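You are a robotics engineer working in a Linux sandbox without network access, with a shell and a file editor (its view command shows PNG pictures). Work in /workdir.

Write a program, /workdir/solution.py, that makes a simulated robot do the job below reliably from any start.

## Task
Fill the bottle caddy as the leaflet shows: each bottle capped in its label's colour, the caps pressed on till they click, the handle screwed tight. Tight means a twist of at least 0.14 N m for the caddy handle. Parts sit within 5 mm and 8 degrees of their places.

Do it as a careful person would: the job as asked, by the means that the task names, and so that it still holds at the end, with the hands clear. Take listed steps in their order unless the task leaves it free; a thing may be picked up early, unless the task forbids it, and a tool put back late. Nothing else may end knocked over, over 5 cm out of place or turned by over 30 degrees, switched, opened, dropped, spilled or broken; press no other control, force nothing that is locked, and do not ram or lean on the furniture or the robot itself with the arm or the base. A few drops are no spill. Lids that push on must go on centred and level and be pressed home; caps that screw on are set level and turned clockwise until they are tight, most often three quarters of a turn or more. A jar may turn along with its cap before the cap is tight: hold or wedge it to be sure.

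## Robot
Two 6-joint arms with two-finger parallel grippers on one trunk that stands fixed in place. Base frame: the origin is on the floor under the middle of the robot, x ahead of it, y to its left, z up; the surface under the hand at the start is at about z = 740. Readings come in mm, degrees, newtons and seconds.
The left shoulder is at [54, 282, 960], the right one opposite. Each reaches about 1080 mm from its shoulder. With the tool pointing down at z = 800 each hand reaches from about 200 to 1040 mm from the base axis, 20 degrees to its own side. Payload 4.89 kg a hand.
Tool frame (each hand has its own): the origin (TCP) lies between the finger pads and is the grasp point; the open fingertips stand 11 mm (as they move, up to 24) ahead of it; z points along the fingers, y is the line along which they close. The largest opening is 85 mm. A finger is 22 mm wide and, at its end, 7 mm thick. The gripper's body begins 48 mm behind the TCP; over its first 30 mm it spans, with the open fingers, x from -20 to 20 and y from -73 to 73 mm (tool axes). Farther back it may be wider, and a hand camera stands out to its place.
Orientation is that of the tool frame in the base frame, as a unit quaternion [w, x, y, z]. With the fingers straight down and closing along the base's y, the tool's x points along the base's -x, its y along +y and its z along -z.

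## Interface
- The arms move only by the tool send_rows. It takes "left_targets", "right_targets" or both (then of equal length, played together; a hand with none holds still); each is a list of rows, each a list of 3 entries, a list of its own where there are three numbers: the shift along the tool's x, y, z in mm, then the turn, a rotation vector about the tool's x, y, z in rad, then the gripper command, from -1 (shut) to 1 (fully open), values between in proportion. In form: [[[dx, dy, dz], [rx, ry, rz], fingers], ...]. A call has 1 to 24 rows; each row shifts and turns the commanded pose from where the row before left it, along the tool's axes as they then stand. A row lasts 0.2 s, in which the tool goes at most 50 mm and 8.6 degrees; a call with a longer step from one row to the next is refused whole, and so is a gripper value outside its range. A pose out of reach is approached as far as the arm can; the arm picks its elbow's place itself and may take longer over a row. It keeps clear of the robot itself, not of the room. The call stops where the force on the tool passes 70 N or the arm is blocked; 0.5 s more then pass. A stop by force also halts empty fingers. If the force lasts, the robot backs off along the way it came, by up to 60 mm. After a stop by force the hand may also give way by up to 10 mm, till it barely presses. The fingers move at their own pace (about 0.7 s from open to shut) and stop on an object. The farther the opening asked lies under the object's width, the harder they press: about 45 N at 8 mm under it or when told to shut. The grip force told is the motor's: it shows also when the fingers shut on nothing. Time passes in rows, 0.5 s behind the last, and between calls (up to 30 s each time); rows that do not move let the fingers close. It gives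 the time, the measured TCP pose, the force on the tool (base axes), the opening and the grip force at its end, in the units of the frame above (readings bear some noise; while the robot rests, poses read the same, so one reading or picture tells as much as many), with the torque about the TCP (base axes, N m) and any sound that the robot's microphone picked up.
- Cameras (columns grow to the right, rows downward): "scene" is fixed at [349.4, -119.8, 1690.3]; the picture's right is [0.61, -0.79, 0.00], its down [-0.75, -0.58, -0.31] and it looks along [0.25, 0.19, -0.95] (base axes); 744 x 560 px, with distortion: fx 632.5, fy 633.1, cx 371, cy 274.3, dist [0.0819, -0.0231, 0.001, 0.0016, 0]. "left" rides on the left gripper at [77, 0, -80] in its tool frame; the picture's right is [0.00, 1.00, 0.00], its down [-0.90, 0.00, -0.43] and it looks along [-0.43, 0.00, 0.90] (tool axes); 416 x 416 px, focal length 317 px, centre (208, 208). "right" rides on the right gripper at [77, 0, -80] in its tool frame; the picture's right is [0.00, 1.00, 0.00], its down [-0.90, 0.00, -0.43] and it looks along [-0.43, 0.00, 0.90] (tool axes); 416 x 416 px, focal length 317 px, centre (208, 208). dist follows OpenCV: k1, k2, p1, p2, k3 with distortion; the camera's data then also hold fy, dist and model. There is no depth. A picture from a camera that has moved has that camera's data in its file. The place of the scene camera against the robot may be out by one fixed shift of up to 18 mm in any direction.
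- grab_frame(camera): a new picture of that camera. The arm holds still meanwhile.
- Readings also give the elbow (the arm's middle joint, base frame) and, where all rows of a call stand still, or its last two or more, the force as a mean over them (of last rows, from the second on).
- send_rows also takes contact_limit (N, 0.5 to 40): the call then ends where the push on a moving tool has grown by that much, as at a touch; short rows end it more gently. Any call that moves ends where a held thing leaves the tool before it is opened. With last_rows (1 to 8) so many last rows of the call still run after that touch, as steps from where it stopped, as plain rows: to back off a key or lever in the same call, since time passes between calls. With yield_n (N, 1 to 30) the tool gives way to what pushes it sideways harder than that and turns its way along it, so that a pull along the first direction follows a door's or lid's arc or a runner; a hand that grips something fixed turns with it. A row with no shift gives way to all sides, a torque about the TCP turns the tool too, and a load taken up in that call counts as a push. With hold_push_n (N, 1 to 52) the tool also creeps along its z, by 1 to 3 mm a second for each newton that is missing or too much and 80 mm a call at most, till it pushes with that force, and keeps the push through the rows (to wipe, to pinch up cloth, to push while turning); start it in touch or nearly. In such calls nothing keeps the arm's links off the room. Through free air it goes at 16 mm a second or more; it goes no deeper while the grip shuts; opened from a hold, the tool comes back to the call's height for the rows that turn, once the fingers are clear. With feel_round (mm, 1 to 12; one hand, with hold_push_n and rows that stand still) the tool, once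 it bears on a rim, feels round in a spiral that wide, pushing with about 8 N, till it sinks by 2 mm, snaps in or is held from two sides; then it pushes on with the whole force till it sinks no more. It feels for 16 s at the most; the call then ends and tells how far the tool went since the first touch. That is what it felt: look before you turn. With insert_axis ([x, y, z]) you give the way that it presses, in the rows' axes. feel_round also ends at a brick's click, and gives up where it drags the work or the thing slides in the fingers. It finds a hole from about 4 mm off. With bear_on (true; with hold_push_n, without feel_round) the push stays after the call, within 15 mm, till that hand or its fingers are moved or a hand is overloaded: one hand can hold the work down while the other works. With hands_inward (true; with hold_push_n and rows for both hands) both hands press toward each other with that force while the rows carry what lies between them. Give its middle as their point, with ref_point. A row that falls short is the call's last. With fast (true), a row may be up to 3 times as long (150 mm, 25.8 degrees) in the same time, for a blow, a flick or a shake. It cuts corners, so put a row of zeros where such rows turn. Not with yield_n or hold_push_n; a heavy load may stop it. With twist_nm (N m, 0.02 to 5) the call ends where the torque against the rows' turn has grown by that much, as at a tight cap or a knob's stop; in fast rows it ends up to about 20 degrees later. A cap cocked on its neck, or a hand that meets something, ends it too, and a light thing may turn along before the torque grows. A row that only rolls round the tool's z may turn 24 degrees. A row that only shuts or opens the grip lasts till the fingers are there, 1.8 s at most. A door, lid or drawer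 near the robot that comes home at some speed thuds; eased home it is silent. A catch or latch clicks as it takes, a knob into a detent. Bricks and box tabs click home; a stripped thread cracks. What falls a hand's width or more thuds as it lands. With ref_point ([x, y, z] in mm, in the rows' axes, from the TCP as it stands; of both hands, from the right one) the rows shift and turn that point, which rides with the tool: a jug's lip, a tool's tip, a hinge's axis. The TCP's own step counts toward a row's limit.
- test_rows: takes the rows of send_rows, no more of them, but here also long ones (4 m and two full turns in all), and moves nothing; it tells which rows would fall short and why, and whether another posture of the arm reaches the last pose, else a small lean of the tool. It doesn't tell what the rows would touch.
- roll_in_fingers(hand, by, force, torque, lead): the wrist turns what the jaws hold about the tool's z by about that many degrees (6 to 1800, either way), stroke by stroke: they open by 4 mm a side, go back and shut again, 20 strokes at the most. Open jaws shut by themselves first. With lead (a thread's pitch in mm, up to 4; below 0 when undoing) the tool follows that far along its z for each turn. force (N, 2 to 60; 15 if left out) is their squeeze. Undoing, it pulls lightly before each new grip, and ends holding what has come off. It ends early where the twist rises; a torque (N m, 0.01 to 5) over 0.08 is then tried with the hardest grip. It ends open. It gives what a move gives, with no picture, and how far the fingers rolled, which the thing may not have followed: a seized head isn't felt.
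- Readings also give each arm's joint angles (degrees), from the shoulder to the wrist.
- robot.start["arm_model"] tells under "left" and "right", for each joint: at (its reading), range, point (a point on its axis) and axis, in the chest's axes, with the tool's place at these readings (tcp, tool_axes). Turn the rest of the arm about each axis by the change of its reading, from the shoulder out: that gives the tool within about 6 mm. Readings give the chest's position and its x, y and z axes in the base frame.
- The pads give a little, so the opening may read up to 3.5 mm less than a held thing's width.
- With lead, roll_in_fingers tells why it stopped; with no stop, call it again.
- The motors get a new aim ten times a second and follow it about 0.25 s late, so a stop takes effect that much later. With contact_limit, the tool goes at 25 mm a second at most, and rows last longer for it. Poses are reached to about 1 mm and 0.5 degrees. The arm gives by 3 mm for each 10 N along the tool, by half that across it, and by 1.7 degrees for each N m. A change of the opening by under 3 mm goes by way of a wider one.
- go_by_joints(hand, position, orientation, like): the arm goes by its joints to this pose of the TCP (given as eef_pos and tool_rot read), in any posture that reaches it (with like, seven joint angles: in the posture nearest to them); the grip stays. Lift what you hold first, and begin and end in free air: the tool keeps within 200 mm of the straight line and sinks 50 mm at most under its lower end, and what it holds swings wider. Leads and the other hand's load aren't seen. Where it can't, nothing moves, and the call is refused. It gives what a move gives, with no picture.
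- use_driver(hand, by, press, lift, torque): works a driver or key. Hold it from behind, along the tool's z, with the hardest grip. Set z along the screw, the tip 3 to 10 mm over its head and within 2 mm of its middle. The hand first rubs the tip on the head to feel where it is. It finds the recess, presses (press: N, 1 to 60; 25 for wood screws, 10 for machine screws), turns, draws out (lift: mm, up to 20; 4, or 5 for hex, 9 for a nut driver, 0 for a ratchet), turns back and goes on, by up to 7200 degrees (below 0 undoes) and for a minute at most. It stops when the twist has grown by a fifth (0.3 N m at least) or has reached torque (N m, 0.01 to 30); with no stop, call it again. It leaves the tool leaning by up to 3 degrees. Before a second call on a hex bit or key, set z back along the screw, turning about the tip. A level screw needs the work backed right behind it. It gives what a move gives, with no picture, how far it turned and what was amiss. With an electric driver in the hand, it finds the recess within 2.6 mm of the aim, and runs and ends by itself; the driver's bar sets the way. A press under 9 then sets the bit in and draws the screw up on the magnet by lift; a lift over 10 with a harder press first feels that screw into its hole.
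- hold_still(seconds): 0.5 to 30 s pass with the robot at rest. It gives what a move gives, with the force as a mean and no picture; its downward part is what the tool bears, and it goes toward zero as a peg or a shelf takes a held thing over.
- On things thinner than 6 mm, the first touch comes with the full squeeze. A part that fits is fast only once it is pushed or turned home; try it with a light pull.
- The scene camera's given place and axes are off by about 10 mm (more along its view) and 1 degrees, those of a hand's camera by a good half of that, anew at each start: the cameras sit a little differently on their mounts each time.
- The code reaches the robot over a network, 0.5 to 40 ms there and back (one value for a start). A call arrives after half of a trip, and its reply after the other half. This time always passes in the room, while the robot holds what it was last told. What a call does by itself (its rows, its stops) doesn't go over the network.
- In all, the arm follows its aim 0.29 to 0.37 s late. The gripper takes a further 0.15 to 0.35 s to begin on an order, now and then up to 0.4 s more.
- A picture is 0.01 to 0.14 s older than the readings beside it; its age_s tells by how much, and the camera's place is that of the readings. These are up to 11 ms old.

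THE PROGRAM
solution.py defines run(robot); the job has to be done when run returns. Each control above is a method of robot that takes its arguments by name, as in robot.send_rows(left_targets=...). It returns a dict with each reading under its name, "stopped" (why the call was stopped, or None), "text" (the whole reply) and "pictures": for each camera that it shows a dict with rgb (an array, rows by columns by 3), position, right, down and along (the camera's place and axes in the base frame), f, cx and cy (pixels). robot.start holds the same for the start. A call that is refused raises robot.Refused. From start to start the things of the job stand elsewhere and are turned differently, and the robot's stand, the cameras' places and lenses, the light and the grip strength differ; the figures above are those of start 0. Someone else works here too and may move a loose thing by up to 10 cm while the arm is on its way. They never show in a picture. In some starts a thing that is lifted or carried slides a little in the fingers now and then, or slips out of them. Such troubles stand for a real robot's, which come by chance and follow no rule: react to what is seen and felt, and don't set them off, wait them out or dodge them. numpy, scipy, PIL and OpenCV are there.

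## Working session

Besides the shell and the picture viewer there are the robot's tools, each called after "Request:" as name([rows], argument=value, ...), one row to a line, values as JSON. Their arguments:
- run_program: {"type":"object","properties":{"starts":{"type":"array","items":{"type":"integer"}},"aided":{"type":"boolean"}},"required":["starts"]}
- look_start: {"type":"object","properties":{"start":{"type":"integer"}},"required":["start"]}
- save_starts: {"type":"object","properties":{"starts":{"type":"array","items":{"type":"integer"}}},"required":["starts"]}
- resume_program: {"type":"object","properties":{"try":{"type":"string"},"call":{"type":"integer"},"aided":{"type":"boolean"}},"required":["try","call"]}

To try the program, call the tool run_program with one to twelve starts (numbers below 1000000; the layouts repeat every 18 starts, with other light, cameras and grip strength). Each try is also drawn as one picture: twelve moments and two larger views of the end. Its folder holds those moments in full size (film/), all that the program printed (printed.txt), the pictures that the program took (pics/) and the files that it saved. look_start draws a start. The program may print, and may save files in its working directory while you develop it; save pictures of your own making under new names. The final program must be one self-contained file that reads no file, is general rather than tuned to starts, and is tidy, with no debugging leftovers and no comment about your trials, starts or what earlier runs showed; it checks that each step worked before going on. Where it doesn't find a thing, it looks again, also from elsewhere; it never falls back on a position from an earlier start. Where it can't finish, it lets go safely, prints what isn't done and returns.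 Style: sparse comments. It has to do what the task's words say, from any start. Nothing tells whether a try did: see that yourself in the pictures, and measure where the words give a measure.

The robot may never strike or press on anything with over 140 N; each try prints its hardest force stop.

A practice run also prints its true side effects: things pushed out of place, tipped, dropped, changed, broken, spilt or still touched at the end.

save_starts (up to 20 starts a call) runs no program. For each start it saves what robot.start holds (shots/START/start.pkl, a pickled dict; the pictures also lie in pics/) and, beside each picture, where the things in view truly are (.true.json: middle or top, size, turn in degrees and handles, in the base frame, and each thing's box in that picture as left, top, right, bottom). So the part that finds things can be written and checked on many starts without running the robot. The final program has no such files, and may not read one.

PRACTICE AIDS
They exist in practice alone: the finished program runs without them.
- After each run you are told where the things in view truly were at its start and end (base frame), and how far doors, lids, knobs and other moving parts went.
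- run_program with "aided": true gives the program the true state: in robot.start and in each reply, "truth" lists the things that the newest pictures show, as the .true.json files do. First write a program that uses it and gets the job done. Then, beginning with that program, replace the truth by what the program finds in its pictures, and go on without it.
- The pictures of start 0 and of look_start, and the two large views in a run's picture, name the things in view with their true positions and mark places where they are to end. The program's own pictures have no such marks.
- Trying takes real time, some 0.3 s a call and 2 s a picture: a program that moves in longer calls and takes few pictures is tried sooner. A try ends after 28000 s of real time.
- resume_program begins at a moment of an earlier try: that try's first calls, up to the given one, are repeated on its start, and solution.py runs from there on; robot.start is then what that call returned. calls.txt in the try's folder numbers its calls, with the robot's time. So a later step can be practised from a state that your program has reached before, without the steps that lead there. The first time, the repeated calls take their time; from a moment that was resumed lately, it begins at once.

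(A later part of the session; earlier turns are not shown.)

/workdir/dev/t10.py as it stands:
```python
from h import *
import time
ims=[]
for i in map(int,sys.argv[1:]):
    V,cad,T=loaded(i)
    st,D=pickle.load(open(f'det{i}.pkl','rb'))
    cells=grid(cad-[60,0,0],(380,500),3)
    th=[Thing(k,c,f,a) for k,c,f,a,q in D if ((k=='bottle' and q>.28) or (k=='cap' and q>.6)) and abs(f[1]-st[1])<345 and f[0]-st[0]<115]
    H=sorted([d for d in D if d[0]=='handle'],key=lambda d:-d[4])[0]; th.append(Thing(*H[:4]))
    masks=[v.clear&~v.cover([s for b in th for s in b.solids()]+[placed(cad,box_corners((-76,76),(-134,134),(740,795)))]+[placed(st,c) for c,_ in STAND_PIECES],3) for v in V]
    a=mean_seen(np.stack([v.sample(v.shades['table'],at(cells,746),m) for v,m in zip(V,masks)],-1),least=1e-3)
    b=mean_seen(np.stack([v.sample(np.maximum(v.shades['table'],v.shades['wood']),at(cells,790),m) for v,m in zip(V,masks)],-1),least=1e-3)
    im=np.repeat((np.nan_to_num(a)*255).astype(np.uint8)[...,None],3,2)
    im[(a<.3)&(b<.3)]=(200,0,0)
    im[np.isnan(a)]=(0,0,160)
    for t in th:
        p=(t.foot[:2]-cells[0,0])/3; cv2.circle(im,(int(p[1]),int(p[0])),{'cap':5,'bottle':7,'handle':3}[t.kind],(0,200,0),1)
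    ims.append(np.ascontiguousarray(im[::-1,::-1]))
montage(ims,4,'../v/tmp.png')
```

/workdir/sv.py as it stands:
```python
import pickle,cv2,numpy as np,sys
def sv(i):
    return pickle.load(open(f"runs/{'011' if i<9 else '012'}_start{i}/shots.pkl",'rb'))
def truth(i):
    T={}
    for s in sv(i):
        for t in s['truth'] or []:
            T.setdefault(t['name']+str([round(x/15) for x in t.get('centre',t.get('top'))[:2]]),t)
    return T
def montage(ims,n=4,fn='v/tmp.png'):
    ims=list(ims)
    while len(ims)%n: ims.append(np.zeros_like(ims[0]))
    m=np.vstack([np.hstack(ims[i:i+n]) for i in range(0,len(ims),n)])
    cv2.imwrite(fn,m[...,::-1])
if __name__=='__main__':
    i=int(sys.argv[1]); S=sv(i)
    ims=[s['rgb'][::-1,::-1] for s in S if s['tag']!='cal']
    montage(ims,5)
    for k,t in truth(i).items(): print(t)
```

View /workdir/v/tmp.png

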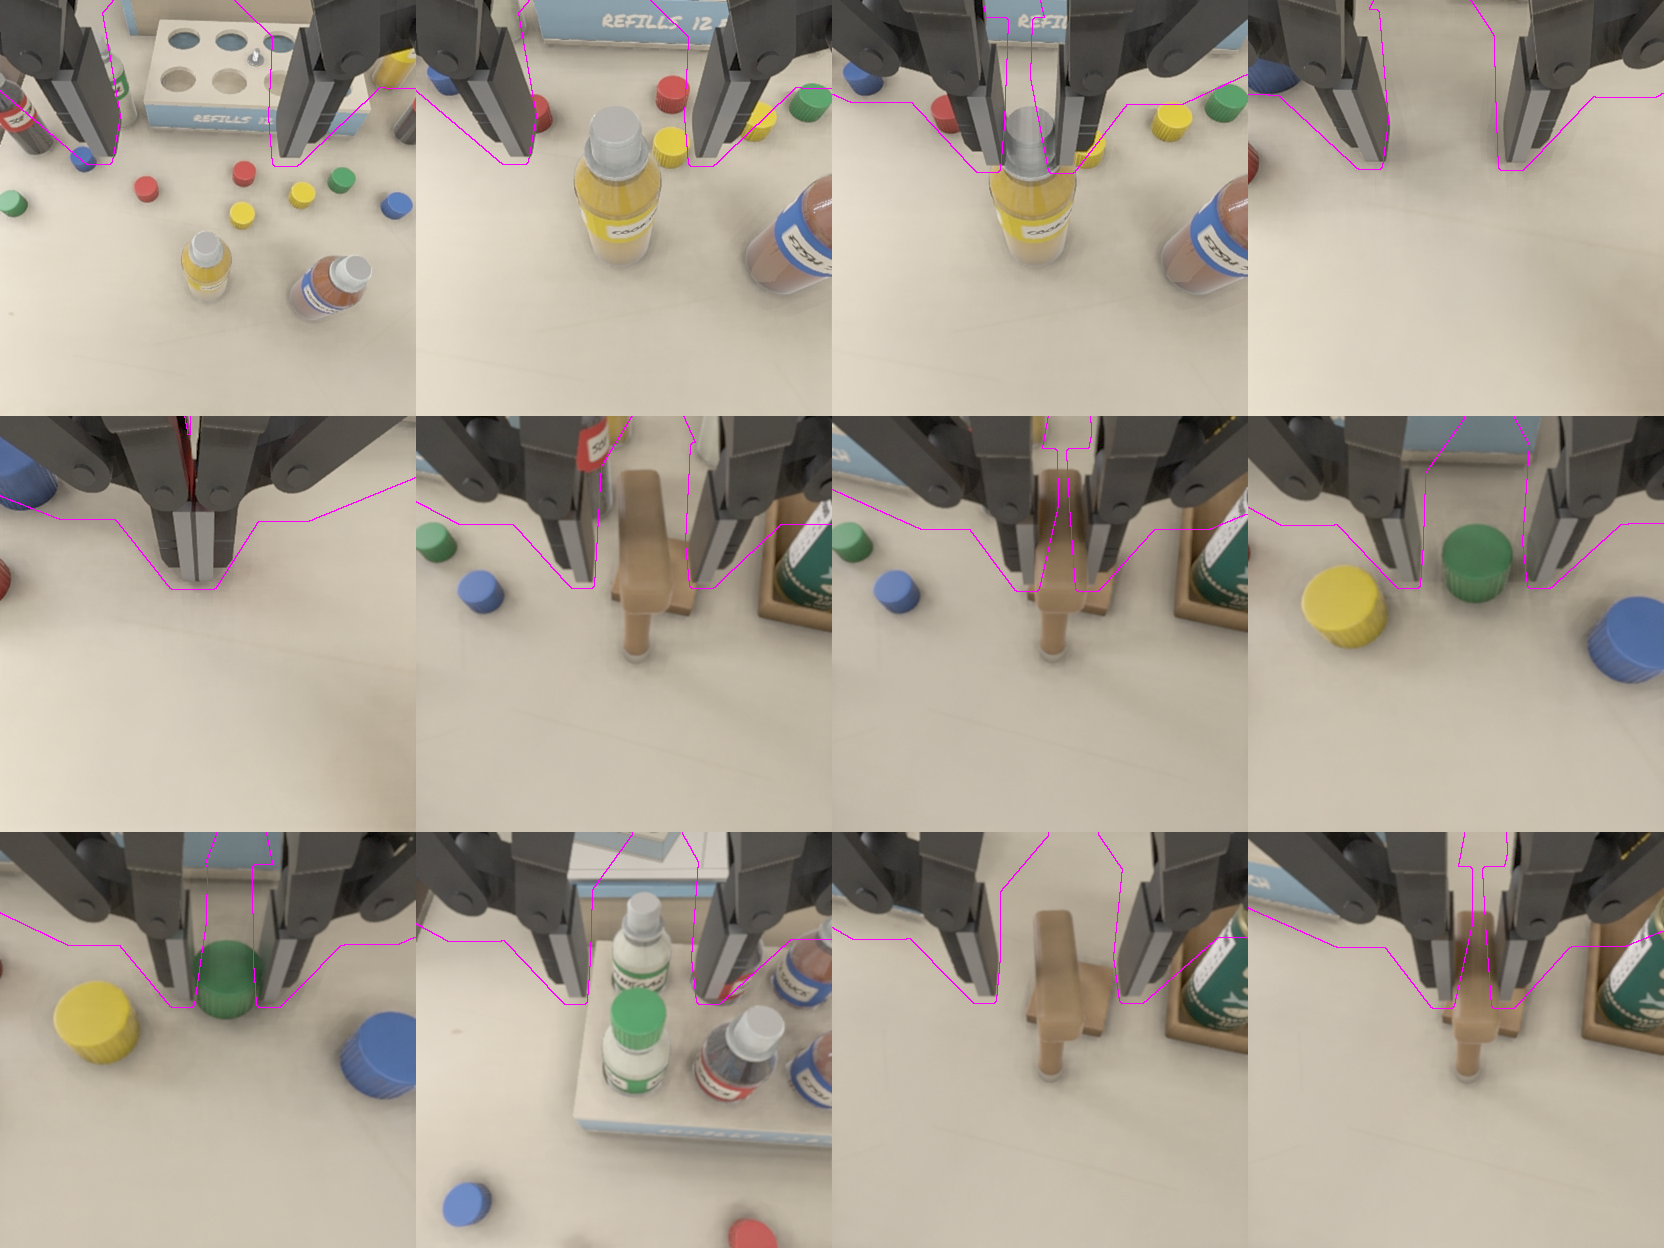

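```bash
cd /workdir; sed -i 's#f"runs/#f"/workdir/runs/#' sv.py; cd dev; OMP_NUM_THREADS=1 python3 t10.py 0 1 2 4 5 8 9 12 13 14 15 16
```

```text
(no output)
```

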